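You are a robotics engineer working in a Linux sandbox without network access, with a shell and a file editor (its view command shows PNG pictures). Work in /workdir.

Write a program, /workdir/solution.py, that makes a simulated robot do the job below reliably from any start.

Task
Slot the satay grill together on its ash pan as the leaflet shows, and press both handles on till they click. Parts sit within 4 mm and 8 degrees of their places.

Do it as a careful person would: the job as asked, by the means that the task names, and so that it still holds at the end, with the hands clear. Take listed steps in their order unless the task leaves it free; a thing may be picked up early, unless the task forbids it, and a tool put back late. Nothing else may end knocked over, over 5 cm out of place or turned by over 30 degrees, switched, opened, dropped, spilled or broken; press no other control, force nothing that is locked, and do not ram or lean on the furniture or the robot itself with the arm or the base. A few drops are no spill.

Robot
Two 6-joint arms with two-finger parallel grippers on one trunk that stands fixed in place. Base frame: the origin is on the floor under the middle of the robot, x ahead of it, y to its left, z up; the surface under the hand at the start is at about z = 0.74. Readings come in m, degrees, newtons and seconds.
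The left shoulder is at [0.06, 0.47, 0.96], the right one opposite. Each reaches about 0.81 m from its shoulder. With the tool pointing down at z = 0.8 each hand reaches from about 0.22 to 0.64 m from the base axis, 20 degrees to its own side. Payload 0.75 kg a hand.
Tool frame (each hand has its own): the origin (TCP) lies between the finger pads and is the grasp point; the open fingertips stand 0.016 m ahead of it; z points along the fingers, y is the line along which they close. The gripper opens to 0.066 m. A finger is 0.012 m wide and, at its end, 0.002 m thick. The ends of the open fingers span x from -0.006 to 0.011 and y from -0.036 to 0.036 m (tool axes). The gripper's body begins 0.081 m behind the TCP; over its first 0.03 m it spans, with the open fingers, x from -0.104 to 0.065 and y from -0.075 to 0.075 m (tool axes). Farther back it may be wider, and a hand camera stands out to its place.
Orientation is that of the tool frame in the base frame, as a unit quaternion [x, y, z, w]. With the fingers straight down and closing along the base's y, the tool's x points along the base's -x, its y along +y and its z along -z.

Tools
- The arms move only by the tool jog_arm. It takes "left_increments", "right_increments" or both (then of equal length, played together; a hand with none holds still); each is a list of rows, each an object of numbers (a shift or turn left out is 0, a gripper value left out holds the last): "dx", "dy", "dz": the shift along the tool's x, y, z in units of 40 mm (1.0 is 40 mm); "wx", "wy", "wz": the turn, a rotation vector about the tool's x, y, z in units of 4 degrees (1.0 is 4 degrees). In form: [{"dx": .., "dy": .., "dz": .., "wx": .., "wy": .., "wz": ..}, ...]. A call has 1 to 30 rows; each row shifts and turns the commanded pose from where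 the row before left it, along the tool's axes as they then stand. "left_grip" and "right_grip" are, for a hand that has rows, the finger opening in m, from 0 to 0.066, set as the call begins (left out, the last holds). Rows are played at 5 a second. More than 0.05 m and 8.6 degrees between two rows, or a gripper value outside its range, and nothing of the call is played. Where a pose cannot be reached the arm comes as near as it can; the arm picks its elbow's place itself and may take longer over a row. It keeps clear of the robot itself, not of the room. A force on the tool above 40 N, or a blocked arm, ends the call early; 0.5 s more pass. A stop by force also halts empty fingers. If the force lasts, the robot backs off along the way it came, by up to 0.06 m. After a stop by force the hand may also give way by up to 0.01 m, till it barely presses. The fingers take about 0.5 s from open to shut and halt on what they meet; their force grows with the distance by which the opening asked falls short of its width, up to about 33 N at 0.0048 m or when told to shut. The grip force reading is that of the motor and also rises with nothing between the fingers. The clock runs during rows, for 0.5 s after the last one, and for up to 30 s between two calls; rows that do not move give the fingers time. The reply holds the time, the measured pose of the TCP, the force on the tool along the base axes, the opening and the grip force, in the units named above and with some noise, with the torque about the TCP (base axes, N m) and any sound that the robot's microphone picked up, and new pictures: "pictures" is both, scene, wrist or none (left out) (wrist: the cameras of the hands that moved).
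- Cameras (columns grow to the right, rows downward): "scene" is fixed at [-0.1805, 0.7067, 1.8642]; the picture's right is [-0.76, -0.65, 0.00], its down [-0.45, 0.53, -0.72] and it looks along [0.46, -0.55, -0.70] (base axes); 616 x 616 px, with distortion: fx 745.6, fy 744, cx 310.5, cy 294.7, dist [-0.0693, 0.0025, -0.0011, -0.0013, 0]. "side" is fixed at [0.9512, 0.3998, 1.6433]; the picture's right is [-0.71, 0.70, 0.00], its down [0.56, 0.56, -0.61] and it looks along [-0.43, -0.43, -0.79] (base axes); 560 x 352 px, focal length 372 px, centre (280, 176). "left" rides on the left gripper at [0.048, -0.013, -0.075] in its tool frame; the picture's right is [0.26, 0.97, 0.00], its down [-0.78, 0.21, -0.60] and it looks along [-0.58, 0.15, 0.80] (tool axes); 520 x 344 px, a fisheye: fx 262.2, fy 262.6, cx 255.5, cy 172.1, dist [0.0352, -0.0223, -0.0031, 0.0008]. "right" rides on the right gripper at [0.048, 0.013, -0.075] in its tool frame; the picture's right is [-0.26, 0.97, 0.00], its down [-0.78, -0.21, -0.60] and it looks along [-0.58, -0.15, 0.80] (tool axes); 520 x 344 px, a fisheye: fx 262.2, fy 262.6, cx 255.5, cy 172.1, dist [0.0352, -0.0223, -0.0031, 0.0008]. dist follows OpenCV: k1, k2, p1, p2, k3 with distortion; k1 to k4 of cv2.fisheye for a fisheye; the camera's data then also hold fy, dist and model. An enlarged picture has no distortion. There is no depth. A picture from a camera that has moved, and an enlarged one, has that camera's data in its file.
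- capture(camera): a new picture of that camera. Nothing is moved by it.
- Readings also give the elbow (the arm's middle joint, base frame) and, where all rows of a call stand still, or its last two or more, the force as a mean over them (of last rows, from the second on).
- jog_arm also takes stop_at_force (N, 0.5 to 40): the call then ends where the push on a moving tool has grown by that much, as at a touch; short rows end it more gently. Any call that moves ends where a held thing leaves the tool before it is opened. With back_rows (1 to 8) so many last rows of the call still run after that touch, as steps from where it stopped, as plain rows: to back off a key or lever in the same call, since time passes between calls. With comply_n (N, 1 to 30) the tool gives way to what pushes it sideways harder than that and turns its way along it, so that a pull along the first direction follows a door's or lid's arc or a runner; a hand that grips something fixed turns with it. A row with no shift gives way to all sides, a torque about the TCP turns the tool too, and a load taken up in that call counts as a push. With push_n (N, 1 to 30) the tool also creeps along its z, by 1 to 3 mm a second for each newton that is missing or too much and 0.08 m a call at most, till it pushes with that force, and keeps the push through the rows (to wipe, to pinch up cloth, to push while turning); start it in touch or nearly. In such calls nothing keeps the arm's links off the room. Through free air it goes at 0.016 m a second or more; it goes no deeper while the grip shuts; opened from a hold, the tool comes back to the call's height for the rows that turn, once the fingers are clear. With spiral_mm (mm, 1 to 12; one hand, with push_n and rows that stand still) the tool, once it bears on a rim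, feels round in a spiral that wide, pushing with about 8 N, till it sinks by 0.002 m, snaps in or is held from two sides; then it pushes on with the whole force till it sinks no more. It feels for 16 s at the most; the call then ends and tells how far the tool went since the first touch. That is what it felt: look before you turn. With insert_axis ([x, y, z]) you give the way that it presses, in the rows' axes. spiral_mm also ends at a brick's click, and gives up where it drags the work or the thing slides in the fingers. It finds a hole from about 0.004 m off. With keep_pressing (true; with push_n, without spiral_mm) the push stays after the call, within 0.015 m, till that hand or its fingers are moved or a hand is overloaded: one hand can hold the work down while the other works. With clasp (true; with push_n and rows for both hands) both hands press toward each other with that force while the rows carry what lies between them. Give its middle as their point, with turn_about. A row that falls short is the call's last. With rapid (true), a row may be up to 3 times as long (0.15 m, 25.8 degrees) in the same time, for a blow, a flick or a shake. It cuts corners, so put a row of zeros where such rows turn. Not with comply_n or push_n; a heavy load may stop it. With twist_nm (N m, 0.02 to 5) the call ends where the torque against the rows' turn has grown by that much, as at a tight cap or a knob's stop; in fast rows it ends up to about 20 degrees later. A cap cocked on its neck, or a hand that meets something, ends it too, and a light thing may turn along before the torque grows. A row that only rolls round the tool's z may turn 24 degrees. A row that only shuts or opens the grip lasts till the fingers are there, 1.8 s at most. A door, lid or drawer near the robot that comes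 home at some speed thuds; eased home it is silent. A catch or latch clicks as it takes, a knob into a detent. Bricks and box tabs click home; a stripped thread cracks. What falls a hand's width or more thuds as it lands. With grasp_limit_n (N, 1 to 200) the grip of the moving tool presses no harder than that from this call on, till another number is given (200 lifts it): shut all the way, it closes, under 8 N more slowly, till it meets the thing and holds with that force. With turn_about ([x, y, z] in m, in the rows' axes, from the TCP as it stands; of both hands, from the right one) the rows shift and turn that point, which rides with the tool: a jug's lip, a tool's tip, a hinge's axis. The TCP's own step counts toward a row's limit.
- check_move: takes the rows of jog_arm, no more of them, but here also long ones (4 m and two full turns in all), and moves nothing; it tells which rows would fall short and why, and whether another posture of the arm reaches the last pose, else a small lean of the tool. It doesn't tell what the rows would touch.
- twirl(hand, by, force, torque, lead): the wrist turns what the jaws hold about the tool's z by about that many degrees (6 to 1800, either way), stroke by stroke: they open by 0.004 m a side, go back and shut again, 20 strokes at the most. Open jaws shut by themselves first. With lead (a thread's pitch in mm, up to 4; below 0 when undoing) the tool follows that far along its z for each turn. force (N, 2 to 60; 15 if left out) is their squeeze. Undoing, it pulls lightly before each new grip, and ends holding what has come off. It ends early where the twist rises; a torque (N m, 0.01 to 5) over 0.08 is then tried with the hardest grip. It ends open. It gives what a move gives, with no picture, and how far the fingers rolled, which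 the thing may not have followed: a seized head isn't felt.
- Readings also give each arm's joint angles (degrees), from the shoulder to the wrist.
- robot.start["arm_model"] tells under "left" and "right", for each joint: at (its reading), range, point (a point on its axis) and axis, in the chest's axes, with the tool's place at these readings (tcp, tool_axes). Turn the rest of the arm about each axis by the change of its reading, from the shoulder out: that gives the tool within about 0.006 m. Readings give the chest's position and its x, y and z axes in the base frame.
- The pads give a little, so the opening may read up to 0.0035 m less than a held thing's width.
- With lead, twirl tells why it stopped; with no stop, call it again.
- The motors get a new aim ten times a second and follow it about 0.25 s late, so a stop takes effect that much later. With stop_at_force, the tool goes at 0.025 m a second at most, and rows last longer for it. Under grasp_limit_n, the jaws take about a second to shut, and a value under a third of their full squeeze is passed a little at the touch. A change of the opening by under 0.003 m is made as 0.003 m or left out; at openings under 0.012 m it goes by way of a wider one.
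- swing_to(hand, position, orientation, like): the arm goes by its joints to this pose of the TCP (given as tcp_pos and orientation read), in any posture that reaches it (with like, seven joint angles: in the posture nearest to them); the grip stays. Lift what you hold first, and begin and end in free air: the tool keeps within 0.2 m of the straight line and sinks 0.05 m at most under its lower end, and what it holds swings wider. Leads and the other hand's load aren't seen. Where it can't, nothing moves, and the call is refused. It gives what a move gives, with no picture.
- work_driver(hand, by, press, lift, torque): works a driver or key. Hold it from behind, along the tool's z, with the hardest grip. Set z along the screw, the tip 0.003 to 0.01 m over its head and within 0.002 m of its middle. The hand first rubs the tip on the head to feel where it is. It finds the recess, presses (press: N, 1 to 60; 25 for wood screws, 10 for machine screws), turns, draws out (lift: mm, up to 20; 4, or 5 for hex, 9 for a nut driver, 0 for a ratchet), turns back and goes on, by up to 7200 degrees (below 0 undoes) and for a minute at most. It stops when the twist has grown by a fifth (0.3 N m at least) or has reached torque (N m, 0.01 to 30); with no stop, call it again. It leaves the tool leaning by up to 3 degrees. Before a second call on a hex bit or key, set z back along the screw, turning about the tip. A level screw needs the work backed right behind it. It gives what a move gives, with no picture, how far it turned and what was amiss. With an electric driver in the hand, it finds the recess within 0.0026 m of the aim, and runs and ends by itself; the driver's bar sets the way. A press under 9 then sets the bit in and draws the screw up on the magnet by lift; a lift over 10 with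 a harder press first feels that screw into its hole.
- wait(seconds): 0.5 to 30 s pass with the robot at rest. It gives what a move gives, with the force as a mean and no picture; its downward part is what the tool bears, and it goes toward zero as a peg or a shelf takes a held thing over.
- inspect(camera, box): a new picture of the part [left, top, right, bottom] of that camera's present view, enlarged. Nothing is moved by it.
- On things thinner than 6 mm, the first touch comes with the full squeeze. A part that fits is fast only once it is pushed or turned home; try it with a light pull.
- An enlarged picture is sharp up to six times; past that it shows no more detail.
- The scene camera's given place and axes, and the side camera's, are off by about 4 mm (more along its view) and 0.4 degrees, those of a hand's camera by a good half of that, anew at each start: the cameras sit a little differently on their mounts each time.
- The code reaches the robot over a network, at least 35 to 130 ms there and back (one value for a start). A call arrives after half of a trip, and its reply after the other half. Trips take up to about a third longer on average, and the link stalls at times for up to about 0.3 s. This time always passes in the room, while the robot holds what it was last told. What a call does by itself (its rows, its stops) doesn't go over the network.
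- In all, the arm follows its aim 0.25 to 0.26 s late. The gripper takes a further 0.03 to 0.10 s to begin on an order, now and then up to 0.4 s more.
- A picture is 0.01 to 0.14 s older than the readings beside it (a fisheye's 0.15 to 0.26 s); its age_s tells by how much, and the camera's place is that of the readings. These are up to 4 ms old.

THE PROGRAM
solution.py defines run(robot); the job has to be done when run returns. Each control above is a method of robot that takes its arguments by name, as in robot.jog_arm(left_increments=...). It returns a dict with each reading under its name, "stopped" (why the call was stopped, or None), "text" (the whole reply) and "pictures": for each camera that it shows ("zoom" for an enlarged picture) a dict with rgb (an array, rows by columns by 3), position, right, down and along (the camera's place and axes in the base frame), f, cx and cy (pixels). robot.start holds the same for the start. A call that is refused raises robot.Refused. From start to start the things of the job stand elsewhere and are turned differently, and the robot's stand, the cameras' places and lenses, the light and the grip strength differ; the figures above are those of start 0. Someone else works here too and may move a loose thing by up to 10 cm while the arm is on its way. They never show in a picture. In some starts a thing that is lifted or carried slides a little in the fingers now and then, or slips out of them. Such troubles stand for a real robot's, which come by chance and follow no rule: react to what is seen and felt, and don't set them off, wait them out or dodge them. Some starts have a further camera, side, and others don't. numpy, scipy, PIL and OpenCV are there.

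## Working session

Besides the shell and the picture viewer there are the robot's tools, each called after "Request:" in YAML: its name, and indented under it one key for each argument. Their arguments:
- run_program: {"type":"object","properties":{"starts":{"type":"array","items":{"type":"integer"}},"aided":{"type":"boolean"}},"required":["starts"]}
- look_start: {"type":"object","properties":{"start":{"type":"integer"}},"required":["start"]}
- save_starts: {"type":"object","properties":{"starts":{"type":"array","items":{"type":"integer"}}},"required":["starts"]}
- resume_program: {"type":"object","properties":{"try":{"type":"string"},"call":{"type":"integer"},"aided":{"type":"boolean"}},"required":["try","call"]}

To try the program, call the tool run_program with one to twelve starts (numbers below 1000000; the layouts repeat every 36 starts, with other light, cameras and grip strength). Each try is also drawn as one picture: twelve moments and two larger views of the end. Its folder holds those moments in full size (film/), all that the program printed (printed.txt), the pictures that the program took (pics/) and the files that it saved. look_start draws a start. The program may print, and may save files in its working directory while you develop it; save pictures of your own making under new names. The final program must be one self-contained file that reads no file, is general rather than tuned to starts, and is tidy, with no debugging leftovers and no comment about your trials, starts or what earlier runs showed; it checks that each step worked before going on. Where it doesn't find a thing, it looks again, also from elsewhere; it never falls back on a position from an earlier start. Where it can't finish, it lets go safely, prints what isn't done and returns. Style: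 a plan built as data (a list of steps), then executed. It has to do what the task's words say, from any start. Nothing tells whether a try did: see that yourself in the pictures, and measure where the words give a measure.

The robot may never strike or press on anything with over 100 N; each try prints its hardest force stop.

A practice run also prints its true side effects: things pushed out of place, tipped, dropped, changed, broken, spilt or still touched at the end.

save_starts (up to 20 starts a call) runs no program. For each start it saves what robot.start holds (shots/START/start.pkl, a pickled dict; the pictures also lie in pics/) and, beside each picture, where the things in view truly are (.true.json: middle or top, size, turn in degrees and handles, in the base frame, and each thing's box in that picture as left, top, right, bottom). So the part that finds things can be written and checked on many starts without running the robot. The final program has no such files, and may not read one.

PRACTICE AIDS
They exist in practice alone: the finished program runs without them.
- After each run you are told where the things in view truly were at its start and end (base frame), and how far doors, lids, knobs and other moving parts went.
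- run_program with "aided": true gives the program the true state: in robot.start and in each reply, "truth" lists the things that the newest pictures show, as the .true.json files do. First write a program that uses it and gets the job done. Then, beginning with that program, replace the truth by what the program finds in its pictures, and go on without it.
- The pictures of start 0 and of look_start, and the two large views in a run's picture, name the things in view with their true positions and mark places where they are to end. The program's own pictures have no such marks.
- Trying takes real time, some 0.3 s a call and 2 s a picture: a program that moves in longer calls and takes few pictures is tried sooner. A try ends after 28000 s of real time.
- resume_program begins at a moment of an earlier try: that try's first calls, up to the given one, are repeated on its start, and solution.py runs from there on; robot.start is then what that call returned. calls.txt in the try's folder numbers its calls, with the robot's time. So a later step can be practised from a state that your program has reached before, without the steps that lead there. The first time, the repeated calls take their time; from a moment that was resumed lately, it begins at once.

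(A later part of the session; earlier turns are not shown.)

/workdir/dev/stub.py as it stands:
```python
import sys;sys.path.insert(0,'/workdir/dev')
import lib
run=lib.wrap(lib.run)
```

View /workdir/runs/047_start50050/film.png

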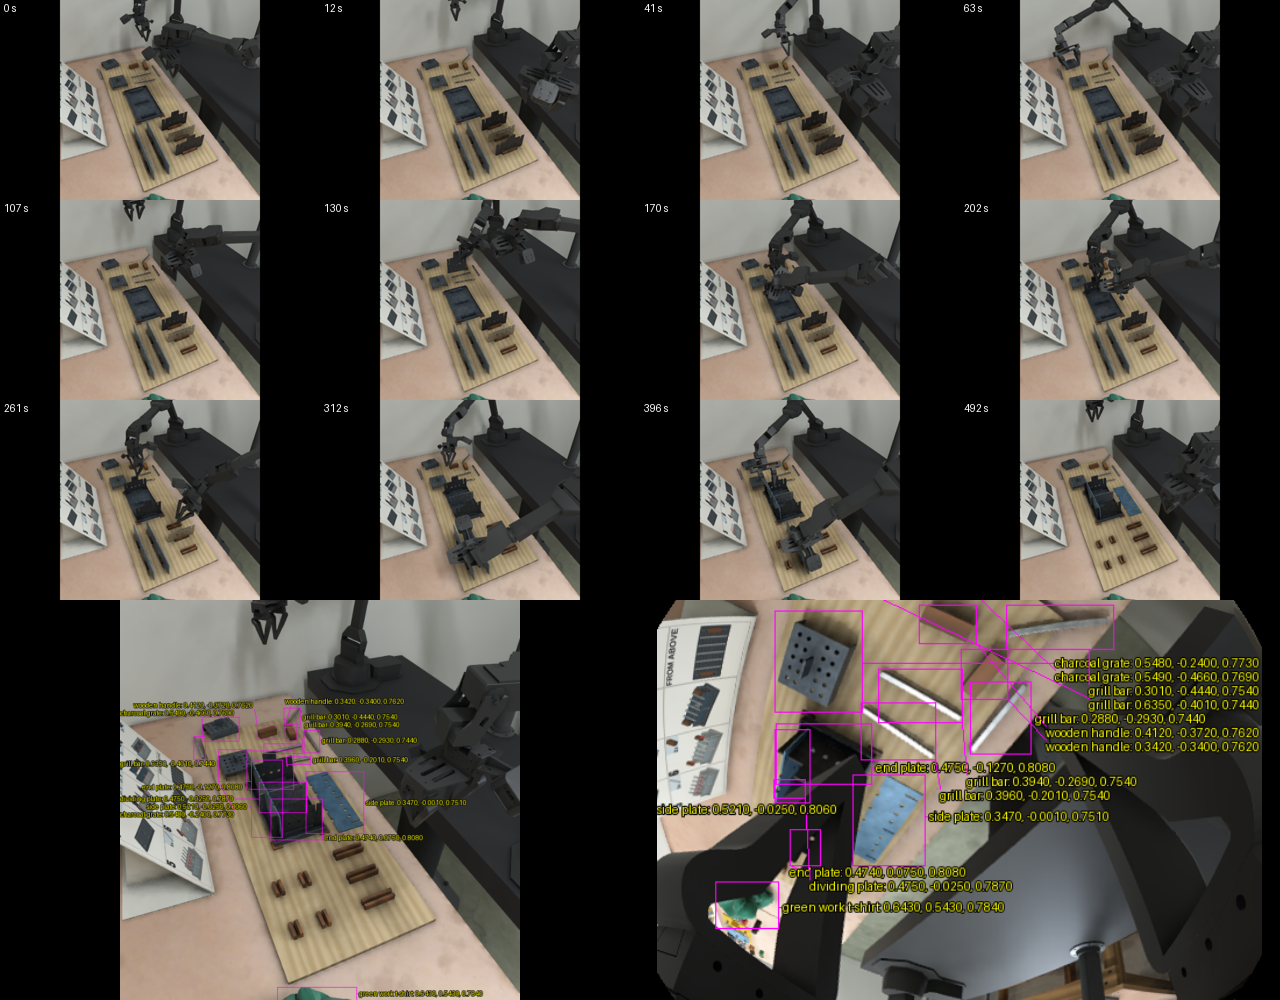

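```bash
cd /workdir; ls -d runs/0[2-4]*_start* | wc -l; grep -H "^Trying.*slipped out\|TROUBLE.*slipped out" runs/0[1-4]*/printed.txt | sed 's/runs.//; s/.printed.txt:.*the \([a-z ]*\) slipped.*/ \1/' | sort -u | awk '{k=$2" "$3; a[k]=a[k]" "$1; n[k]++} END {for (k in a) print k, n[k], a[k]}'; cat src/60_grips.py
```

```text
171
grate  10  021_start4 022_start16 023_start48 024_start16 024_start18 026_start58 026_start78 029_start147 046_start7069 047_start70073
side plate 6  017_start8 025_start58 026_start83 030_start31 031_start360016 047_start50050
end plate 4  021_start12 023_start42 027_start112 027_start94
dividing plate 1  028_start150
bar  21  017_start2 022_start10 022_start15 023_start16 023_start50 024_start16 024_start21 025_start16 025_start46 025_start48 028_start153 029_start147 029_start152 029_start157 030_start28 030_start31 039_start71 044_start251 045_start3029 045_start7069 047_start90098
# ------------------------------------------------------------------------------ grips

Grips = namedtuple("Grips", "poses widths costs")
# The gripper as balls in the tool's x-z plane: x, z and radius.
BALLS = np.array([(3, 9, 9), (0, -15, 17), (0, -48, 30), (0, -95, 42), (48, -90, 30), (-72, -114, 42),
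                  (0, -160, 40), (0, -205, 48)]) * MM
# By how much the fingers may open beyond a part's width, the room they need then, and what that costs.
PLAYS = [(28, 0.7, 0), (21, 0.7, 0.1), (14, 0.7, 0.4), (9, 0.7, 1.2), (5, 0.5, 4), (4, -2, 12)]
HOOK_PLAY = 10
# The fingers read less than this across a handle's slot, and more if the slot faces one of them.
HANDLE_GAUGE = 0.0221
# Ways that cost more than the first are taken only if need be, and those over the second never.
DEAR, DEAREST = 45, 80


def face_grips(shape, points):
    """Grips on a plate's faces at these points, from every side on which its edge is near."""
    for (x, z), lean in itertools.product(points, range(-180, 180, 10)):
        T = tool_pose((x * MM, 0, z * MM), 0, lean)
        tip, behind = shape.outside(apply(T, np.outer((13, -42), Z * MM))).min(1)
        if tip < 0.1 * MM and behind > 2.5 * MM:
            yield T, 3, 0


def tip_grips(points, leans, heading, width, cost=0.0):
    """Grips that bring the lower corner of the fingertips to the height of these points."""
    for (x, z), lean in itertools.product(points, leans):
        height = z + FINGER_HALF_WIDTH * abs(np.sin(lean * DEG))
        yield tool_pose((x * MM, 0, height * MM), heading, lean) @ pose(-FINGERTIP * Z), width, cost


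def rolled_grips(shape, roll):
    """Grips from above on a block that lies rolled over."""
    _, width, height = np.abs(roll[:3, :3] @ (shape.high - shape.low))
    lying = pose(height / 2 * Z) @ roll @ pose(-shape.middle)
    for T, *rest in tip_grips(mirrored((0, 4), (21, 4)), range(-48, 49, 12), 0, width / MM):
        yield inverse(lying) @ T, *rest


def hooks(shape, along):
    """Poses of the shut fingers that end a little way off the side of a lying part, this far along it."""
    side, top = shape.high[1] / MM, min(shape.high[2] / MM, 25)
    for heading, lean in itertools.product((55, 90, 125), range(-16, 57, 8)):
        height = top - 5.5 + FINGER_HALF_WIDTH * abs(np.sin(lean * DEG))
        place = np.array([along, side + HOOK_PLAY + max(lean, 0) / 7, height])
        yield tool_pose(place * MM, heading, lean) @ pose(-FINGERTIP * Z), 0, abs(heading - 90) / 35


def collect(weight, *lists):
    """Each grip with the hand either way round. It costs the more, the harder the part's weight turns it."""
    rows = [(T @ flip @ pose(-FINGERTIP * X), width * MM, cost)
            for T, width, cost in itertools.chain(*lists) for flip in HALF_TURNS]
    poses, widths, costs = map(np.array, zip(*rows))
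    offsets = (poses @ pose(12 * MM * Z + FINGERTIP * X))[:, 0, 3]
    return Grips(poses, widths, costs + (offsets / 0.06) ** 2 + (offsets * weight / 0.085) ** 4)


def mirrored(*points):
    return sorted({(s * x, z) for x, z in points for s in SIGNS})


GRIPS = {kind: collect(WEIGHTS[kind], *lists) for kind, lists in {
    "end plate": [face_grips(SHAPES["end plate"], mirrored((0, 93), (9, 93), (31, 64), (52, 28), (0, 11)))],
    "dividing plate": [face_grips(SHAPES["dividing plate"], mirrored((0, 52), (15, 52), (31, 52), (52, 28), (0, 11)))],
    "side plate": [face_grips(SHAPES["side plate"],
                              mirrored((0, 55), (18, 57), (27, 56), (36, 55), (45, 56), (54, 57)))],
    "grate": [tip_grips(mirrored(point), range(-45, 46, 3), 0, 4, cost)
              for point, cost in (((0, 29), 0), ((0, 34), 1.5), ((8, 34), 4))]
    + [tip_grips([(0, z)], range(-45, 46, 3), 90, 28, cost) for z, cost in ((29, 1), (34, 2))],
    "bar": [tip_grips(mirrored((0, 1.4), (14, 1.4), (28, 1.4), (48, 1.4)), range(-56, 57, 8), 0, 8)],
    "handle": [tip_grips([(0, 6)], range(-48, 49, 6), 0, 22),
               tip_grips(mirrored((13, 6)), range(-48, 49, 12), 0, 22, 3)]
    + [rolled_grips(SHAPES["handle"], roll) for roll in ROLLS[1:]],
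}.items()}
PRESSES = collect(0, tip_grips([(0, SHAPES["handle"].high[2] / MM)], range(-48, 49, 6), 0, 0))
HOOKS = {kind: {along: collect(0, hooks(SHAPES[kind], along)) for along in places}
         for kind, places in (("grate", [0]), ("bar", [0, -42, 42]), ("handle", [0, -18, 18]))}
# The outer end plate's rack, by which the board can be held once it is empty.
RACK = np.array([*RACKS[2][1:3], 0]) * MM
RACK_GRIPS = collect(0, [(shifted(T, RACK), *rest) for T, *rest in tip_grips([(15, 2.5)], (10, 16), 0, 20)])


def way_out(tools):
    """The direction nearest to straight up in which open fingers come off a part."""
    across = tools[..., :3, 1]
    return unit(Z - across * across[..., 2:] - 0.05 * tools[..., :3, 2] * np.abs(across[..., 2:]))


def crowding(first, second):
    """For each pair out of two stacks of grips on one part, how much the two hands are in each other's way."""
    a, b = (np.einsum("nij,bj->nbi", poses[:, :3], np.c_[np.insert(BALLS[:, :2], 1, 0, 1), np.ones(len(BALLS))])
            for poses in (first, second))
    room = np.min([cdist(a[:, i], b[:, j]) - BALLS[i, 2] - BALLS[j, 2]
                   for i, j in itertools.product(range(len(BALLS)), repeat=2)], 0)
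    return np.where(room > 6 * MM, (12 * MM / np.maximum(room, MM)) ** 2, np.inf)


Hold = namedtuple("Hold", "arm part where grip width opening")


class Holds:
    """What it costs one arm to hold a part at each of some poses (rows) by each of some grips (columns).

    At first only the arm's reach is counted. Whether the hand has room is checked on demand.
    """

    def __init__(self, cell, arm, part, grips, places, surcharges, rises):
        self.cell, self.arm, self.part, self.grips, self.places = cell, arm, part, grips, np.array(places)
        rises = np.broadcast_to(rises, len(places))
        costs = np.vstack([self.reach(self.places[k:k + 40], rises[k:k + 40]) for k in range(0, len(places), 40)])
        self.costs, self.openings = costs + np.reshape(surcharges, (-1, 1)) + grips.costs / 2, {}

    def reach(self, places, rises):
        """The costs of all grips at some poses, from each of which the hand has to rise by so much."""
        arm, tools = self.arm, (places[:, None] @ self.grips.poses).reshape(-1, 4, 4)
        raised = tools.copy()
        raised[:, :3, 3] += way_out(tools) * np.repeat(rises, len(self.grips.poses))[:, None]
        lowest = (tools[:, 2, [0, 2]] @ BALLS[:, :2].T - BALLS[:, 2])[:, 3:].min(1) + tools[:, 2, 3] - BOARD_TOP
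        costs = np.maximum(arm.strain(tools), arm.strain(raised)) + arm.aversion(tools) + 1.5 * (1 + tools[:, 2, 2])
        costs += np.where(lowest > 0, np.maximum(1 - lowest / 0.06, 0) * 2, np.inf)
        return costs.reshape(len(places), -1)

    def confirm(self, row, column):
        """Tells whether this cost already takes the room into account; from now on it does."""
        if (row, column) in self.openings:
            return True
        cell, arm, place, width = self.cell, self.arm, self.places[row], self.grips.widths[column]
        q = arm.joints_for(place @ self.grips.poses[column])
        bulk = [body for body in arm.gripper + arm.links if body not in arm.tips]
        gone = [self.part] + cell.other(arm).gripper + cell.other(arm).links
        self.openings[row, column], surcharge = None, np.inf
        room = min(cell.room(arm, q, min(width + 14 * MM, WIDE_OPEN), gone + arm.tips, 15 * MM), clearance(
            [Frame(self.grips.poses[column], shape=PALM)], [Frame(pose(), shape=self.part.shape)]))
        if room > 1.5 * MM:
            for play, least, price in PLAYS:
                opening = min(width + play * MM, WIDE_OPEN)
                if cell.room(arm, q, opening + play * MM / 4, gone + bulk, 2 * MM) > least * MM:
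                    self.openings[row, column], surcharge = opening, price + (8 * MM / room) ** 2
                    break
        self.costs[row, column] += surcharge
        return False

    def best(self, column):
        return self, self.costs[:, column].argmin(), column

    def hold(self, row, column):
        return Hold(self.arm, self.part, self.places[row], self.grips.poses[column], self.grips.widths[column],
                    self.openings[row, column])


class InHand:
    """The hold that an arm already has on a part, as a table with one entry that costs nothing."""

    def __init__(self, arm):
        self.arm, self.costs = arm, np.zeros((1, 1))
        self.grips = Grips(inverse(arm.held.local)[None], np.array([arm.held_width]), np.zeros(1))

    def confirm(self, row, column):
        return True

    def best(self, column):
        return self, 0, column


# Poses of a part's middle, from the board's, at which one hand may pass it to the other.
MEETINGS = np.array([pose((x, y, z), turn(Z, yaw) @ turn(X, tilt) @ turn(Y, roll))
                     for x, y, z in ((-0.12, 0, 0.15), (-0.12, 0.08, 0.15), (-0.11, 0.04, 0.23))
                     for yaw in range(0, 360, 20) for tilt in (0, -30, 30) for roll in range(-180, 180, 20)])


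class Meetings:
    """What it costs to pass a part from each grip of one arm (rows) to each grip of the other (columns).

    At first only the room for the two hands is counted. A place to meet is sought on demand.
    """

    def __init__(self, cell, part, source, seat):
        self.cell, self.part, self.tables, self.arm = cell, part, (source, seat), seat.arm
        self.places = cell.board.pose @ MEETINGS @ pose(-part.shape.middle)
        self.costs, self.found, self.strains = crowding(source.grips.poses, seat.grips.poses), {}, {}

    def strain(self, table, column):
        if (table, column) not in self.strains:
            arm, tools = table.arm, self.places @ table.grips.poses[column]
            upturned = np.maximum(0.5 + tools[:, 2, 2], 0)
            self.strains[table, column] = arm.strain(tools) + arm.aversion(tools) + upturned ** 2
        return self.strains[table, column]

    def confirm(self, row, column):
        if (row, column) in self.found:
            return True
        source, seat = self.tables
        giver, taker = source.arm, seat.arm
        strains = self.strain(source, row) + self.strain(seat, column) + 0.05 * (1 - self.places[:, 2, 2])
        things = [thing for thing in self.cell.things() if thing is not self.part]
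        self.found[row, column], surcharge = None, np.inf
        for k in np.argsort(strains)[:8]:
            place = self.places[k]
            giver.posture(giver.joints_for(place @ source.grips.poses[row]), 0.025)
            q = taker.joints_for(place @ seat.grips.poses[column])
            free = (clearance(giver.gripper + giver.links + [Frame(place, shape=self.part.shape)], things) > 0.02
                    and self.cell.room(taker, q, 0.025, [self.part], 7 * MM) > 6 * MM)
            giver.posture(giver.joints, giver.opening)
            if free:
                self.found[row, column], surcharge = place, strains[k]
                break
        self.costs[row, column] += surcharge
        return False

    def hold(self, row, column):
        grips = self.tables[1].grips
        return Hold(self.arm, self.part, self.found[row, column], grips.poses[column], grips.widths[column],
                    min(grips.widths[column] + 0.022, WIDE_OPEN))


# Ways to get a part from its source to its seat. Each gives its least cost and the holds along it.

def directly(source, seat):
    costs = source.costs.min(0) + seat.costs.min(0)
    return costs.min(), [source.best(costs.argmin()), seat.best(costs.argmin())]


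def hand_to_hand(source, meetings, seat):
    costs = source.costs.min(0)[:, None] + meetings.costs + seat.costs.min(0)
    first, second = np.unravel_index(costs.argmin(), costs.shape)
    return costs.min() + 2.5, [source.best(first), (meetings, first, second), seat.best(second)]


def by_the_board(source, down, up, seat):
    there, onward = source.costs.min(0) + down.costs, up.costs + seat.costs.min(0)
    costs = there.min(1) + onward.min(1)
    spot = costs.argmin()
    first, second = there[spot].argmin(), onward[spot].argmin()
    return costs.min() + 2.5, [source.best(first), (down, spot, first), (up, spot, second), seat.best(second)]


def by_raking(hook, pick):
    return hook.costs.min() + 2 * pick.costs.min(), [table.best(table.costs.min(0).argmin()) for table in (hook, pick)]


def cheapest(ways, most=DEAREST):
    """The holds along the cheapest of these ways, each given as a function and its arguments, or None."""
    queue = [(0, k) for k in range(len(ways))]
    while queue and queue[0][0] < most:
        _, k = heapq.heappop(queue)
        cost, entries = ways[k][0](*ways[k][1:])
        entries_by_effort = sorted(entries[::-1], key=lambda entry: isinstance(entry[0], Meetings))
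        if cost < most and (not queue or cost <= queue[0][0]) and all(t.confirm(*at) for t, *at in entries_by_effort):
            if entries[0][0] is not entries[1][0]: log('way', ways[k][0].__name__, round(cost, 1), describe(entries))
            return [table.hold(*at) for table, *at in entries if not isinstance(table, InHand)]
        heapq.heappush(queue, (cost, k))
    return None
```

```bash
cd /workdir; cat src/70_plan.py; sed -n 176,192p src/20_shapes.py
```

```text
# ---------------------------------------------------------------------------- the plan

# A step puts one part at its place on the pan (millimetres, and degrees about the upright),
# into or onto its supports, which are earlier steps.
Step = namedtuple("Step", "name kind place yaw supports")
SIDE_FOOT = PAN_FLOOR + SLOT_FLOOR - SIDE_SLOT
TAB_TOP = PAN_FLOOR + SHAPES["end plate"].high[2] / MM
CROSS_PLATES = ("right end plate", "left end plate", "dividing plate")
SIDE_PLATES = ("far side plate", "near side plate")

PLAN = [
    Step("right end plate", "end plate", (0, -CHANNEL_Y, PAN_FLOOR), 0, ()),
    Step("left end plate", "end plate", (0, CHANNEL_Y, PAN_FLOOR), 0, ()),
    Step("dividing plate", "dividing plate", (0, 0, PAN_FLOOR), 0, ()),
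    Step("far side plate", "side plate", (SLOT_X, 0, SIDE_FOOT), 90, CROSS_PLATES),
    Step("near side plate", "side plate", (-SLOT_X, 0, SIDE_FOOT), 90, CROSS_PLATES),
    Step("right grate", "grate", (0, -CHANNEL_Y / 2, PAN_FLOOR), 90, SIDE_PLATES),
    Step("left grate", "grate", (0, CHANNEL_Y / 2, PAN_FLOOR), 90, SIDE_PLATES),
    Step("middle bar", "bar", (0, 0, SIDE_FOOT + NOTCH_FLOOR), 0, SIDE_PLATES),
    Step("inner left bar", "bar", (0, BAR_PITCH, SIDE_FOOT + NOTCH_FLOOR), 0, SIDE_PLATES),
    Step("outer left bar", "bar", (0, 2 * BAR_PITCH, SIDE_FOOT + NOTCH_FLOOR), 0, SIDE_PLATES),
    Step("inner right bar", "bar", (0, -BAR_PITCH, SIDE_FOOT + NOTCH_FLOOR), 0, SIDE_PLATES),
    Step("outer right bar", "bar", (0, -2 * BAR_PITCH, SIDE_FOOT + NOTCH_FLOOR), 0, SIDE_PLATES),
    Step("right handle", "handle", (0, -CHANNEL_Y, TAB_TOP - HANDLE_SLOT), 0, ("right end plate",)),
    Step("left handle", "handle", (0, CHANNEL_Y, TAB_TOP - HANDLE_SLOT), 0, ("left end plate",)),
]
STEPS = {step.name: step for step in PLAN}
KIT = Counter(step.kind for step in PLAN)

# How each kind goes in, by heights above its place: where it first meets its guides, where to check
# that it has not caught on an edge, how far to wiggle it if it has, where to look at it again, how
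# far it swerves towards the pan's middle, so as to pass one guide after the other, how far from
# its place it may come to sit, and from where it slides home by itself.
Entry = namedtuple("Entry", "height checks wiggle looks swerve play drop", defaults=((), ((0, 0),), 2.5, -np.inf))
ENTRIES = {"end plate": Entry(14, (4,), (0, 2.2)),
           "dividing plate": Entry(14, (4,), (0, 2.2)),
           "side plate": Entry(60, (53, 40, 28, 14), (1.5, 1.5)),
           "grate": Entry(84, (78, 69, 66, 55, 34, 16), (2.2, 2.2), looks=(55,),
                          swerve=((36, 0), (50, -2), (66, -2), (69, 4)), play=3.4, drop=10),
           "bar": Entry(5, (), (0, 2)),
           "handle": Entry(HANDLE_SLOT, (11,), (0.8, 6), looks=(5,))}
ONTO_THE_BOARD = Entry(0, (8,), (0, 0))

# Where the arm is too short to set a part right down, it may let it slide the last bit between
# its guides. These are the choices: lean, height above the place, and cost.
RELEASES = {kind: [(0, 0, 0)] for kind in KIT}
RELEASES["side plate"] += [(s * lean, lift, cost) for s in SIGNS
                           for lean, lift, cost in ((3, 12, 3.5), (6, 22, 5), (9, 25, 7.5), (12, 27, 12))]
RELEASES["grate"] += [(0, lift, 1 + lift / 4) for lift in (6, 12, 20, 30, 40)]
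# A board that stands farther off than this is swung nearer, by no more than this at its
# middle. It turns about a point at its right end.
FARTHEST_BOARD, LONGEST_DRAW, BOARD_PIVOT = 0.525, 0.036, np.array([0, -0.445, 0])
# To reach farther, the hand may roll about a lying bar by these angles, at these costs.
BAR_ROLLS = mirrored((0, 0), (7, 3), (14, 12), (21, 22), (25, 23), (29, 25), (33, 29))
# Spots on the board where one hand may lay a part down for the other, or for another grip.
SPOTS = [(-112, y) for y in range(-200, 121, 40)] + [(x, y) for x in (-40, 40) for y in (-190, -260)]


def leant(degrees, height):
    """A plate leant about a line at this height above its lower edge."""
    return pose(height * MM * Z) @ turned(X, degrees) @ pose(-height * MM * Z)


def unrolled(part):
    """The pose of a bar, rolled about its length till its top looks up."""
    T = part.pose
    return part.shape.spun(T, turned(X, -np.arctan2(T[2, 1], T[2, 2]) / DEG))


def stance(part):
    """A part's pose; for a side plate that stands on the board, as it would be without its lean."""
    T = part.pose
    standing = part.kind == "side plate" and part.parent.shape is BOARD and T[2, 2] > 0.95
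    return T @ leant(-np.arctan2(T[2, 1], T[2, 2]) / DEG, 10) if standing else T


def free_spots(cell, part):
    """Poses in which a part can be laid on the board, clear of all else."""
    others = [thing for thing in cell.parts + [cell.pan] if thing is not part]
    for (x, y), yaw in itertools.product(SPOTS, range(0, 180, 15)):
        T = pose((x * MM, y * MM, 0), turn(Z, yaw))
        ghost = Frame(shifted(T, 4 * MM * Z), cell.board, part.shape)
        if (apply(T, 0.8 * part.shape.box)[:, 0].min() > BOARD.low[0]
                and clearance([ghost], others, 13 * MM) > 12 * MM
                and clearance([ghost], [cell.board], 4 * MM) > 3.5 * MM):
            yield from (cell.board.pose @ T @ half for half in HALF_TURNS)


def tipped(part, T):
    """How a part that rests at T may tip as the pads take it: poses, each with its cost."""
    if part.kind == "bar":
        return [(shifted(part.shape.spun(T, turned(X, roll)), 0.16 * abs(roll) * MM * Z), cost)
                for roll, cost in BAR_ROLLS]
    if part.kind == "side plate":
        return [(T @ leant(lean, 10), abs(lean / 2.5) ** 3) for lean in np.arange(-3, 4, 1.5)]
    return [(T, 0)]


def sources(cell, part):
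    """The tables of holds by which the arms can take a part where it is."""
    for arm in cell.arms:
        if arm.held is part:
            return [InHand(arm)]
    places = tipped(part, unrolled(part) if part.kind == "bar" else stance(part))
    return [Holds(cell, arm, part, GRIPS[part.kind], *zip(*places), 0.04) for arm in cell.arms]


def endings(kind, seat):
    """The poses in which a part may be let go over a seat, each with its cost and the way down to it."""
    top = ENTRIES[kind].height + 10
    return [(seat @ pose(lift * MM * Z) @ leant(lean, SIDE_SLOT + 4) @ half, cost, (top - lift) * MM)
            for lean, lift, cost in RELEASES[kind] for half in HALF_TURNS]


def easiest(cell, parts, most):
    """The one of these parts that is easiest to pick up, or None."""
    holds = cheapest([(directly, source, source) for part in parts for source in sources(cell, part)], most)
    return holds and holds[0].part


def shoves(shape, along):
    """How a lying part moves as a fingertip pushes on its side, this far from its middle, farther and farther."""
    if not along:
        return [pose(-way * MM * Y) for way in range(15, 76, 10)]
    pivot = (along * MM - np.copysign(np.hypot(along * MM, shape.high[0]), along)) * X
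    return [pose(pivot) @ turned(Z, -np.copysign(angle, along)) @ pose(-pivot) for angle in range(12, 37, 6)]


def rakings(cell, part):
    """Ways to move a lying part with the shut fingertips to where it can be picked up."""
    others = [thing for thing in cell.things() if thing is not part]

    def free(T):
        return clearance([Frame(shifted(T, 5 * MM * Z), shape=part.shape)], others) > MM

    yaws = range(0, 360, 90 if part.kind == "grate" else 180)
    for yaw, (along, grips) in itertools.product(yaws, HOOKS[part.kind].items()):
        place = unrolled(part) @ turned(Z, yaw)
        moved = (place @ T @ inverse(place) @ part.pose for T in shoves(part.shape, along))
        ends = [end for T in itertools.takewhile(free, moved) for end in tipped(part, T)]
        for arm in cell.arms if ends else ():
            hook = Holds(cell, arm, part, grips, [place], 0, 0.045)
            yield by_raking, hook, Holds(cell, arm, part, GRIPS[part.kind], *zip(*ends), 0.04)


def choose_way(cell, part, options):
    """The holds by which a part is best brought to one of these endings, or None."""
    starts = [source for source in sources(cell, part) if source.costs.min() < DEAREST]
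    if not starts or not options:
        return None
    grips, ways = GRIPS[part.kind], []
    seats = {arm: Holds(cell, arm, part, grips, *zip(*options)) for arm in cell.arms}
    spots = [] if "plate" in part.kind else list(free_spots(cell, part))
    ups = {arm: Holds(cell, arm, part, grips, spots, 0, 0.04) for arm in cell.arms if spots}
    for source in starts:
        arm, other, held = source.arm, cell.other(source.arm), isinstance(source, InHand)
        ways.append((directly, source, Holds(cell, arm, part, source.grips, *zip(*options)) if held else seats[arm]))
        ways.append((hand_to_hand, source, Meetings(cell, part, source, seats[other]), seats[other]))
        if spots:
            down = Holds(cell, arm, part, source.grips, spots, 0, 0.04) if held else ups[arm]
            ways += [(by_the_board, source, down, ups[taker], seats[taker]) for taker in cell.arms]
    return cheapest(ways)


LEAFLET = Shape(paper=[block((0, 3), about(0, 420), (0, 300)) @ turn(Y, 30).T, block((3, 190), about(0, 420), (0, 3))])

# The robot: the platform that bears its arms, a finger from its tip back, the gripper's body in
# the tool frame, and the arm's links.
PLATFORM = Shape(robot=[block((-240, 190), about(0, 1240), (790, 836))])
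FINGER = [[(-2.4, 0.4, 17), (-2.4, 1.9, 17), (8.45, -0.05, 16.05), (8.45, 2, 16.05)]] + [
    [(x, y, z) for x in xs for y in (inner, 27.5)]
    for xs, inner, z in [((-22.4, 19.8), 5.8, -41.7), ((-24.6, 28.5), 5.5, -47), ((-27.5, 29), 6.5, -58),
                         ((-22, 21.5), 7, -65), ((-21, 21), 7, -82)]]
FINGERTIP, FINGER_HALF_WIDTH = np.array([3, 0, 16.5]) * MM, 6.0
FINGER_TIPS = {s: Shape(robot=np.array(loft(*FINGER[:2])) * (1, s, 1)) for s in SIGNS}
FINGER_ROOTS = {s: Shape(robot=np.array(loft(*FINGER[1:])) * (1, s, 1)) for s in SIGNS}
PALM = Shape(robot=[block((-22, 22), (-76, 76), (-110, -81)), block((-35, 30), (-28, 28), (-222, -110)),
                    block((22, 68), (-27, 27), (-104, -76)), block((-108, -35), (-42, 42), (-136, -92))])
FOREARM = Shape(robot=[block((-33, 33), (-33, 33), (-30, 320))])
UPPER_ARM = Shape(robot=[block((-25, 25), (-35, 35), (0, 270)), block((-25, 80), (-35, 35), (270, 325))])
```

```bash
cd /workdir; cp dev/stub.py solution.py; python3 -c "print([n%36 for n in (300026,310003,320013,330023,340032,350008,370026,380035,390009,400020)])"
```

```text
[2, 7, 9, 11, 12, 16, 18, 19, 21, 24]
```

Request:
run_program:
  starts: [300026,310003,320013,330023,340032,350008,370026,380035,390009,400020]

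```text
start 300026: the program ran to its end; ended at 1156 s after 699 calls; force stops 0; side effects: none; picture: runs/048_start300026/film.png
truly, at the start (base frame, m): end plate middle [0.44, 0.18, 0.802], turned -90.0 degrees; end plate middle [0.44, 0.32, 0.802], turned -90.0 degrees; dividing plate middle [0.44, 0.25, 0.781], turned -90.0 degrees; side plate middle [0.622, 0.265, 0.784], turned -90.0 degrees; side plate middle [0.562, 0.265, 0.784], turned -90.0 degrees; charcoal grate middle [0.609, -0.252, 0.773], turned -136.0 degrees; charcoal grate middle [0.642, -0.39, 0.769], turned -95.0 degrees; grill bar middle [0.451, -0.218, 0.754], turned 80.0 degrees; grill bar middle [0.465, -0.465, 0.744], turned -89.0 degrees; grill bar middle [0.337, -0.216, 0.744], turned -177.0 degrees; grill bar middle [0.444, -0.307, 0.754], turned -90.0 degrees; grill bar middle [0.48, -0.349, 0.754], turned -82.0 degrees; wooden handle middle [0.34, -0.362, 0.76], turned -135.0 degrees; wooden handle middle [0.532, -0.417, 0.762], turned 92.0 degrees; ash pan middle [0.525, -0.025, 0.76], turned -90.0 degrees; grill kitting board middle [0.51, -0.025, 0.753], turned -90.0 degrees
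truly, at the end (base frame, m): end plate middle [0.525, 0.075, 0.808], turned 90.0 degrees; end plate middle [0.524, -0.125, 0.808], turned -90.0 degrees; dividing plate middle [0.525, -0.025, 0.787], turned 90.0 degrees; side plate middle [0.477, -0.025, 0.806], turned -90.0 degrees; side plate middle [0.572, -0.025, 0.806], turned -90.0 degrees; charcoal grate middle [0.524, -0.076, 0.779], turned -90.0 degrees; charcoal grate middle [0.524, 0.024, 0.779], turned -90.0 degrees; grill bar middle [0.525, 0.047, 0.839], turned -91.0 degrees; grill bar middle [0.525, -0.097, 0.839], turned -90.0 degrees; grill bar middle [0.524, -0.061, 0.839], turned -180.0 degrees; grill bar middle [0.524, 0.011, 0.839], turned -90.0 degrees; grill bar middle [0.524, -0.025, 0.839], turned 90.0 degrees; wooden handle middle [0.525, 0.075, 0.856], turned 90.0 degrees; wooden handle middle [0.524, -0.125, 0.856], turned -91.0 degrees

start 310003: the program ran to its end; ended at 1053 s after 680 calls; force stops 0; side effects: none; picture: runs/048_start310003/film.png
truly, at the start (base frame, m): end plate middle [0.39, 0.13, 0.802], turned -90.0 degrees; end plate middle [0.39, 0.27, 0.802], turned -90.0 degrees; dividing plate middle [0.39, 0.2, 0.781], turned -90.0 degrees; side plate middle [0.572, 0.215, 0.784], turned -90.0 degrees; side plate middle [0.512, 0.215, 0.784], turned -90.0 degrees; charcoal grate middle [0.536, -0.279, 0.773], turned -172.0 degrees; charcoal grate middle [0.589, -0.508, 0.769], turned -32.0 degrees; grill bar middle [0.325, -0.237, 0.754], turned -83.0 degrees; grill bar middle [0.394, -0.281, 0.754], turned -90.0 degrees; grill bar middle [0.384, -0.332, 0.754], turned 87.0 degrees; grill bar middle [0.394, -0.357, 0.754], turned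 -90.0 degrees; grill bar middle [0.394, -0.395, 0.754], turned -90.0 degrees; wooden handle middle [0.443, -0.51, 0.761], turned 178.0 degrees; wooden handle middle [0.34, -0.458, 0.762], turned 35.0 degrees; grill kitting board middle [0.46, -0.075, 0.753], turned -90.0 degrees; ash pan middle [0.475, -0.075, 0.76], turned -90.0 degrees
truly, at the end (base frame, m): end plate middle [0.475, 0.025, 0.808], turned 90.0 degrees; end plate middle [0.475, -0.175, 0.808], turned -90.0 degrees; dividing plate middle [0.475, -0.075, 0.787], turned 90.0 degrees; side plate middle [0.428, -0.075, 0.806], turned -90.0 degrees; side plate middle [0.522, -0.075, 0.806], turned -90.0 degrees; charcoal grate middle [0.475, -0.125, 0.779], turned -90.0 degrees; charcoal grate middle [0.476, -0.025, 0.779], turned 90.0 degrees; grill bar middle [0.475, -0.075, 0.839], turned -90.0 degrees; grill bar middle [0.476, -0.039, 0.839], turned 90.0 degrees; grill bar middle [0.475, -0.147, 0.839], turned 90.0 degrees; grill bar middle [0.476, -0.111, 0.839], turned 90.0 degrees; grill bar middle [0.476, -0.003, 0.839], turned 90.0 degrees; wooden handle middle [0.475, 0.025, 0.856], turned -90.0 degrees; wooden handle middle [0.475, -0.175, 0.856], turned -90.0 degrees; green work t-shirt middle [0.643, 0.492, 0.784], its own corners (two of the hem, then the upper outer ends) [[0.737, 0.5, 0.743], [0.633, 0.474, 0.742], [0.724, 0.621, 0.752], [0.712, 0.433, 0.741]], the middle of its top edge [0.533, 0.524, 0.745], 12% lying open

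start 320013: the program ran to its end; ended at 1204 s after 731 calls; force stops 0; side effects: none; picture: runs/048_start320013/film.png
truly, at the start (base frame, m): end plate middle [0.44, 0.18, 0.802], turned -90.0 degrees; end plate middle [0.44, 0.32, 0.802], turned -90.0 degrees; dividing plate middle [0.44, 0.25, 0.781], turned -90.0 degrees; side plate middle [0.622, 0.265, 0.784], turned -90.0 degrees; side plate middle [0.562, 0.265, 0.784], turned -90.0 degrees; charcoal grate middle [0.588, -0.286, 0.773], turned 93.0 degrees; charcoal grate middle [0.637, -0.455, 0.769], turned 53.0 degrees; grill bar middle [0.444, -0.193, 0.754], turned -90.0 degrees; grill bar middle [0.435, -0.443, 0.754], turned -129.0 degrees; grill bar middle [0.333, -0.257, 0.744], turned -5.0 degrees; grill bar middle [0.344, -0.452, 0.744], turned -176.0 degrees; grill bar middle [0.439, -0.306, 0.754], turned 98.0 degrees; wooden handle middle [0.686, -0.29, 0.759], turned 64.0 degrees; wooden handle middle [0.58, -0.197, 0.762], turned 114.0 degrees; grill kitting board middle [0.51, -0.025, 0.753], turned -90.0 degrees; ash pan middle [0.525, -0.025, 0.76], turned -90.0 degrees
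truly, at the end (base frame, m): end plate middle [0.525, -0.125, 0.808], turned 90.0 degrees; end plate middle [0.525, 0.075, 0.808], turned 90.0 degrees; dividing plate middle [0.525, -0.025, 0.787], turned 90.0 degrees; side plate middle [0.478, -0.025, 0.806], turned -90.0 degrees; side plate middle [0.572, -0.025, 0.806], turned -90.0 degrees; charcoal grate middle [0.523, -0.076, 0.779], turned 90.0 degrees; charcoal grate middle [0.525, 0.025, 0.779], turned 90.0 degrees; grill bar middle [0.524, 0.046, 0.839], turned 90.0 degrees; grill bar middle [0.525, 0.011, 0.839], turned -90.0 degrees; grill bar middle [0.524, -0.098, 0.839], turned -70.0 degrees; grill bar middle [0.524, -0.062, 0.839], turned 90.0 degrees; grill bar middle [0.526, -0.025, 0.839], turned -90.0 degrees; wooden handle middle [0.525, 0.074, 0.856], turned -90.0 degrees; wooden handle middle [0.525, -0.125, 0.856], turned 90.0 degrees

start 330023: the program ran to its end; ended at 1140 s after 725 calls; force stops 0; side effects: none; picture: runs/048_start330023/film.png
truly, at the start (base frame, m): end plate middle [0.44, 0.18, 0.802], turned -90.0 degrees; end plate middle [0.44, 0.32, 0.802], turned -90.0 degrees; dividing plate middle [0.44, 0.25, 0.781], turned -90.0 degrees; side plate middle [0.622, 0.265, 0.784], turned -90.0 degrees; side plate middle [0.562, 0.265, 0.784], turned -90.0 degrees; charcoal grate middle [0.598, -0.24, 0.773], turned -90.0 degrees; charcoal grate middle [0.648, -0.361, 0.773], turned 151.0 degrees; grill bar middle [0.335, -0.412, 0.744], turned -1.0 degrees; grill bar middle [0.525, -0.468, 0.752], turned -162.0 degrees; grill bar middle [0.353, -0.18, 0.754], turned 170.0 degrees; grill bar middle [0.39, -0.282, 0.754], turned 87.0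 degrees; grill bar middle [0.444, -0.345, 0.754], turned -90.0 degrees; wooden handle middle [0.483, -0.296, 0.762], turned -173.0 degrees; wooden handle middle [0.403, -0.414, 0.762], turned 175.0 degrees; grill kitting board middle [0.51, -0.025, 0.753], turned -90.0 degrees; ash pan middle [0.525, -0.025, 0.76], turned -90.0 degrees
truly, at the end (base frame, m): end plate middle [0.525, 0.075, 0.808], turned -90.0 degrees; end plate middle [0.525, -0.125, 0.808], turned -90.0 degrees; dividing plate middle [0.525, -0.025, 0.787], turned 90.0 degrees; side plate middle [0.478, -0.025, 0.806], turned -90.0 degrees; side plate middle [0.572, -0.026, 0.806], turned -90.0 degrees; charcoal grate middle [0.525, 0.025, 0.779], turned -91.0 degrees; charcoal grate middle [0.525, -0.075, 0.779], turned 90.0 degrees; grill bar middle [0.525, -0.098, 0.839], turned -4.0 degrees; grill bar middle [0.525, -0.062, 0.839], turned -90.0 degrees; grill bar middle [0.525, -0.026, 0.839], turned -90.0 degrees; grill bar middle [0.525, 0.047, 0.839], turned 90.0 degrees; grill bar middle [0.525, 0.01, 0.839], turned -90.0 degrees; wooden handle middle [0.525, 0.075, 0.856], turned 90.0 degrees; wooden handle middle [0.525, -0.125, 0.856], turned 90.0 degrees

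start 340032: the program ran to its end; ended at 1083 s after 670 calls; force stops 0; side effects: none; picture: runs/048_start340032/film.png
truly, at the start (base frame, m): end plate middle [0.44, 0.18, 0.802], turned -90.0 degrees; end plate middle [0.44, 0.32, 0.802], turned -90.0 degrees; dividing plate middle [0.44, 0.25, 0.781], turned -90.0 degrees; side plate middle [0.622, 0.265, 0.784], turned -90.0 degrees; side plate middle [0.562, 0.265, 0.784], turned -90.0 degrees; charcoal grate middle [0.598, -0.24, 0.773], turned -90.0 degrees; charcoal grate middle [0.57, -0.356, 0.773], turned -4.0 degrees; grill bar middle [0.444, -0.193, 0.754], turned -90.0 degrees; grill bar middle [0.444, -0.231, 0.754], turned -90.0 degrees; grill bar middle [0.444, -0.269, 0.754], turned -90.0 degrees; grill bar middle [0.34, -0.282, 0.75], turned -12.0 degrees; grill bar middle [0.358, -0.447, 0.754], turned 169.0 degrees; wooden handle middle [0.573, -0.462, 0.76], turned 126.0 degrees; wooden handle middle [0.418, -0.425, 0.762], turned 35.0 degrees; grill kitting board middle [0.51, -0.025, 0.753], turned -90.0 degrees; ash pan middle [0.525, -0.025, 0.76], turned -90.0 degrees
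truly, at the end (base frame, m): end plate middle [0.525, -0.125, 0.808], turned 90.0 degrees; end plate middle [0.525, 0.075, 0.808], turned 90.0 degrees; dividing plate middle [0.525, -0.025, 0.787], turned -90.0 degrees; side plate middle [0.478, -0.025, 0.806], turned -90.0 degrees; side plate middle [0.572, -0.025, 0.806], turned -90.0 degrees; charcoal grate middle [0.526, 0.024, 0.779], turned -90.0 degrees; charcoal grate middle [0.525, -0.076, 0.779], turned -90.0 degrees; grill bar middle [0.525, -0.061, 0.839], turned -90.0 degrees; grill bar middle [0.525, 0.047, 0.839], turned 90.0 degrees; grill bar middle [0.526, -0.025, 0.839], turned 90.0 degrees; grill bar middle [0.526, -0.096, 0.839], turned -90.0 degrees; grill bar middle [0.524, 0.011, 0.839], turned 90.0 degrees; wooden handle middle [0.525, 0.075, 0.856], turned -90.0 degrees; wooden handle middle [0.525, -0.125, 0.856], turned -90.0 degrees

start 350008: the program ran to its end; ended at 1051 s after 686 calls; force stops 0; side effects: none; picture: runs/048_start350008/film.png
truly, at the start (base frame, m): end plate middle [0.44, 0.18, 0.802], turned -90.0 degrees; end plate middle [0.44, 0.32, 0.802], turned -90.0 degrees; dividing plate middle [0.44, 0.25, 0.781], turned -90.0 degrees; side plate middle [0.622, 0.265, 0.784], turned -90.0 degrees; side plate middle [0.562, 0.265, 0.784], turned -90.0 degrees; charcoal grate middle [0.619, -0.244, 0.773], turned 129.0 degrees; charcoal grate middle [0.639, -0.434, 0.769], turned -129.0 degrees; grill bar middle [0.444, -0.193, 0.754], turned -90.0 degrees; grill bar middle [0.421, -0.279, 0.754], turned 88.0 degrees; grill bar middle [0.336, -0.422, 0.751], turned -35.0 degrees; grill bar middle [0.444, -0.307, 0.754], turned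 -90.0 degrees; grill bar middle [0.536, -0.435, 0.754], turned 164.0 degrees; wooden handle middle [0.467, -0.373, 0.762], turned 151.0 degrees; wooden handle middle [0.485, -0.238, 0.762], turned -86.0 degrees; grill kitting board middle [0.51, -0.025, 0.753], turned -90.0 degrees; ash pan middle [0.525, -0.025, 0.76], turned -90.0 degrees
truly, at the end (base frame, m): end plate middle [0.525, -0.125, 0.808], turned 90.0 degrees; end plate middle [0.525, 0.075, 0.808], turned 90.0 degrees; dividing plate middle [0.525, -0.025, 0.787], turned 90.0 degrees; side plate middle [0.478, -0.025, 0.806], turned -90.0 degrees; side plate middle [0.572, -0.025, 0.806], turned -90.0 degrees; charcoal grate middle [0.525, 0.025, 0.779], turned 90.0 degrees; charcoal grate middle [0.526, -0.076, 0.779], turned -90.0 degrees; grill bar middle [0.525, 0.011, 0.839], turned -89.0 degrees; grill bar middle [0.525, -0.061, 0.839], turned -90.0 degrees; grill bar middle [0.525, 0.046, 0.839], turned -90.0 degrees; grill bar middle [0.527, -0.098, 0.839], turned -90.0 degrees; grill bar middle [0.524, -0.025, 0.839], turned -90.0 degrees; wooden handle middle [0.525, -0.125, 0.856], turned 88.0 degrees; wooden handle middle [0.525, 0.075, 0.856], turned -90.0 degrees

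start 370026: the program ran to its end; ended at 1136 s after 688 calls; force stops 0; side effects: none; picture: runs/048_start370026/film.png
truly, at the start (base frame, m): end plate middle [0.44, 0.18, 0.802], turned -90.0 degrees; end plate middle [0.44, 0.32, 0.802], turned -90.0 degrees; dividing plate middle [0.44, 0.25, 0.781], turned -90.0 degrees; side plate middle [0.622, 0.265, 0.784], turned -90.0 degrees; side plate middle [0.562, 0.265, 0.784], turned -90.0 degrees; charcoal grate middle [0.634, -0.225, 0.773], turned -100.0 degrees; charcoal grate middle [0.608, -0.442, 0.773], turned -35.0 degrees; grill bar middle [0.444, -0.193, 0.754], turned -90.0 degrees; grill bar middle [0.482, -0.298, 0.754], turned -92.0 degrees; grill bar middle [0.326, -0.359, 0.744], turned -175.0 degrees; grill bar middle [0.338, -0.17, 0.744], turned -2.0 degrees; grill bar middle [0.378, -0.448, 0.754], turned -90.0 degrees; wooden handle middle [0.523, -0.247, 0.762], turned 124.0 degrees; wooden handle middle [0.399, -0.397, 0.762], turned 101.0 degrees; grill kitting board middle [0.51, -0.025, 0.753], turned -90.0 degrees; ash pan middle [0.525, -0.025, 0.76], turned -90.0 degrees
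truly, at the end (base frame, m): end plate middle [0.525, -0.125, 0.808], turned 90.0 degrees; end plate middle [0.525, 0.075, 0.808], turned -90.0 degrees; dividing plate middle [0.525, -0.025, 0.787], turned -90.0 degrees; side plate middle [0.477, -0.025, 0.806], turned -90.0 degrees; side plate middle [0.572, -0.025, 0.806], turned -90.0 degrees; charcoal grate middle [0.524, 0.025, 0.779], turned -90.0 degrees; charcoal grate middle [0.523, -0.076, 0.779], turned -90.0 degrees; grill bar middle [0.526, 0.047, 0.839], turned 90.0 degrees; grill bar middle [0.525, 0.01, 0.839], turned -90.0 degrees; grill bar middle [0.525, -0.061, 0.839], turned -91.0 degrees; grill bar middle [0.525, -0.098, 0.839], turned -90.0 degrees; grill bar middle [0.525, -0.025, 0.839], turned 90.0 degrees; wooden handle middle [0.525, -0.125, 0.856], turned 90.0 degrees; wooden handle middle [0.525, 0.075, 0.856], turned 90.0 degrees

start 380035: the program ran to its end; ended at 1002 s after 650 calls; force stops 0; side effects: none; picture: runs/048_start380035/film.png
truly, at the start (base frame, m): end plate middle [0.44, 0.18, 0.802], turned -90.0 degrees; end plate middle [0.44, 0.32, 0.802], turned -90.0 degrees; dividing plate middle [0.44, 0.25, 0.781], turned -90.0 degrees; side plate middle [0.622, 0.265, 0.784], turned -90.0 degrees; side plate middle [0.562, 0.265, 0.784], turned -90.0 degrees; charcoal grate middle [0.598, -0.24, 0.773], turned -90.0 degrees; charcoal grate middle [0.662, -0.382, 0.773], turned -50.0 degrees; grill bar middle [0.444, -0.193, 0.754], turned -90.0 degrees; grill bar middle [0.373, -0.228, 0.754], turned 104.0 degrees; grill bar middle [0.328, -0.347, 0.744], turned -177.0 degrees; grill bar middle [0.528, -0.297, 0.754], turned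 -177.0 degrees; grill bar middle [0.444, -0.345, 0.754], turned -90.0 degrees; wooden handle middle [0.487, -0.438, 0.762], turned -143.0 degrees; wooden handle middle [0.429, -0.393, 0.762], turned -3.0 degrees; grill kitting board middle [0.51, -0.025, 0.753], turned -90.0 degrees; ash pan middle [0.525, -0.025, 0.76], turned -90.0 degrees
truly, at the end (base frame, m): end plate middle [0.525, 0.075, 0.808], turned 90.0 degrees; end plate middle [0.525, -0.125, 0.808], turned -90.0 degrees; dividing plate middle [0.525, -0.025, 0.787], turned -90.0 degrees; side plate middle [0.478, -0.025, 0.806], turned -90.0 degrees; side plate middle [0.572, -0.025, 0.806], turned -90.0 degrees; charcoal grate middle [0.525, -0.076, 0.779], turned -90.0 degrees; charcoal grate middle [0.525, 0.026, 0.779], turned 90.0 degrees; grill bar middle [0.525, -0.061, 0.839], turned -90.0 degrees; grill bar middle [0.527, 0.011, 0.839], turned 90.0 degrees; grill bar middle [0.525, -0.097, 0.839], turned -90.0 degrees; grill bar middle [0.527, -0.024, 0.839], turned 90.0 degrees; grill bar middle [0.525, 0.047, 0.839], turned -90.0 degrees; wooden handle middle [0.525, -0.125, 0.856], turned 89.0 degrees; wooden handle middle [0.525, 0.075, 0.856], turned -89.0 degrees; green work t-shirt middle [0.693, 0.543, 0.784], its own corners (two of the hem, then the upper outer ends) [[0.787, 0.551, 0.743], [0.683, 0.525, 0.742], [0.774, 0.671, 0.752], [0.762, 0.483, 0.741]], the middle of its top edge [0.583, 0.575, 0.745], 12% lying open

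start 390009: the program ran to its end; ended at 1045 s after 673 calls; force stops 1, the hardest at 40 N; side effects: none; picture: runs/048_start390009/film.png
truly, at the start (base frame, m): end plate middle [0.44, 0.13, 0.802], turned -90.0 degrees; end plate middle [0.44, 0.27, 0.802], turned -90.0 degrees; dividing plate middle [0.44, 0.2, 0.781], turned -90.0 degrees; side plate middle [0.622, 0.215, 0.784], turned -90.0 degrees; side plate middle [0.562, 0.215, 0.784], turned -90.0 degrees; charcoal grate middle [0.625, -0.266, 0.773], turned -170.0 degrees; charcoal grate middle [0.603, -0.489, 0.773], turned -91.0 degrees; grill bar middle [0.4, -0.275, 0.754], turned -12.0 degrees; grill bar middle [0.632, -0.401, 0.754], turned 73.0 degrees; grill bar middle [0.421, -0.434, 0.754], turned 152.0 degrees; grill bar middle [0.444, -0.357, 0.754], turned -90.0 degrees; grill bar middle [0.549, -0.275, 0.754], turned 179.0 degrees; wooden handle middle [0.501, -0.45, 0.762], turned -112.0 degrees; wooden handle middle [0.336, -0.459, 0.759], turned 130.0 degrees; grill kitting board middle [0.51, -0.075, 0.753], turned -90.0 degrees; ash pan middle [0.525, -0.075, 0.76], turned -90.0 degrees
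truly, at the end (base frame, m): end plate middle [0.525, 0.025, 0.808], turned -90.0 degrees; end plate middle [0.525, -0.175, 0.808], turned -90.0 degrees; dividing plate middle [0.525, -0.075, 0.787], turned 90.0 degrees; side plate middle [0.477, -0.075, 0.806], turned -90.0 degrees; side plate middle [0.571, -0.075, 0.806], turned -90.0 degrees; charcoal grate middle [0.523, -0.026, 0.779], turned -90.0 degrees; charcoal grate middle [0.522, -0.126, 0.779], turned -90.0 degrees; grill bar middle [0.524, -0.111, 0.839], turned -90.0 degrees; grill bar middle [0.525, -0.146, 0.839], turned 90.0 degrees; grill bar middle [0.524, -0.039, 0.839], turned -90.0 degrees; grill bar middle [0.525, -0.003, 0.839], turned 90.0 degrees; grill bar middle [0.523, -0.075, 0.839], turned 90.0 degrees; wooden handle middle [0.525, -0.175, 0.856], turned -90.0 degrees; wooden handle middle [0.525, 0.025, 0.856], turned -90.0 degrees; green work t-shirt middle [0.693, 0.493, 0.784], its own corners (two of the hem, then the upper outer ends) [[0.787, 0.501, 0.743], [0.683, 0.475, 0.742], [0.774, 0.621, 0.752], [0.762, 0.433, 0.741]], the middle of its top edge [0.583, 0.525, 0.745], 12% lying open

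start 400020: the program ran to its end; ended at 1201 s after 759 calls; force stops 0; side effects: none; picture: runs/048_start400020/film.png
truly, at the start (base frame, m): end plate middle [0.44, 0.18, 0.802], turned -90.0 degrees; end plate middle [0.44, 0.32, 0.802], turned -90.0 degrees; dividing plate middle [0.44, 0.25, 0.781], turned -90.0 degrees; side plate middle [0.622, 0.265, 0.784], turned -90.0 degrees; side plate middle [0.562, 0.265, 0.784], turned -90.0 degrees; charcoal grate middle [0.61, -0.314, 0.773], turned -32.0 degrees; charcoal grate middle [0.625, -0.444, 0.769], turned 166.0 degrees; grill bar middle [0.444, -0.193, 0.754], turned -90.0 degrees; grill bar middle [0.444, -0.231, 0.754], turned -90.0 degrees; grill bar middle [0.525, -0.431, 0.754], turned -1.0 degrees; grill bar middle [0.444, -0.307, 0.754], turned -90.0 degrees; grill bar middle [0.422, -0.359, 0.754], turned 68.0 degrees; wooden handle middle [0.359, -0.435, 0.762], turned 81.0 degrees; wooden handle middle [0.43, -0.441, 0.762], turned -166.0 degrees; grill kitting board middle [0.51, -0.025, 0.753], turned -90.0 degrees; ash pan middle [0.525, -0.025, 0.76], turned -90.0 degrees
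truly, at the end (base frame, m): end plate middle [0.526, 0.075, 0.808], turned -90.0 degrees; end plate middle [0.525, -0.125, 0.808], turned -90.0 degrees; dividing plate middle [0.525, -0.025, 0.787], turned 90.0 degrees; side plate middle [0.478, -0.025, 0.806], turned -90.0 degrees; side plate middle [0.572, -0.026, 0.806], turned -90.0 degrees; charcoal grate middle [0.527, 0.024, 0.779], turned 90.0 degrees; charcoal grate middle [0.525, -0.075, 0.779], turned 89.0 degrees; grill bar middle [0.524, -0.097, 0.839], turned -90.0 degrees; grill bar middle [0.524, -0.061, 0.839], turned -90.0 degrees; grill bar middle [0.527, -0.025, 0.839], turned 90.0 degrees; grill bar middle [0.526, 0.046, 0.839], turned -90.0 degrees; grill bar middle [0.527, 0.011, 0.839], turned 90.0 degrees; wooden handle middle [0.525, -0.125, 0.856], turned -91.0 degrees; wooden handle middle [0.526, 0.074, 0.856], turned 90.0 degrees
```

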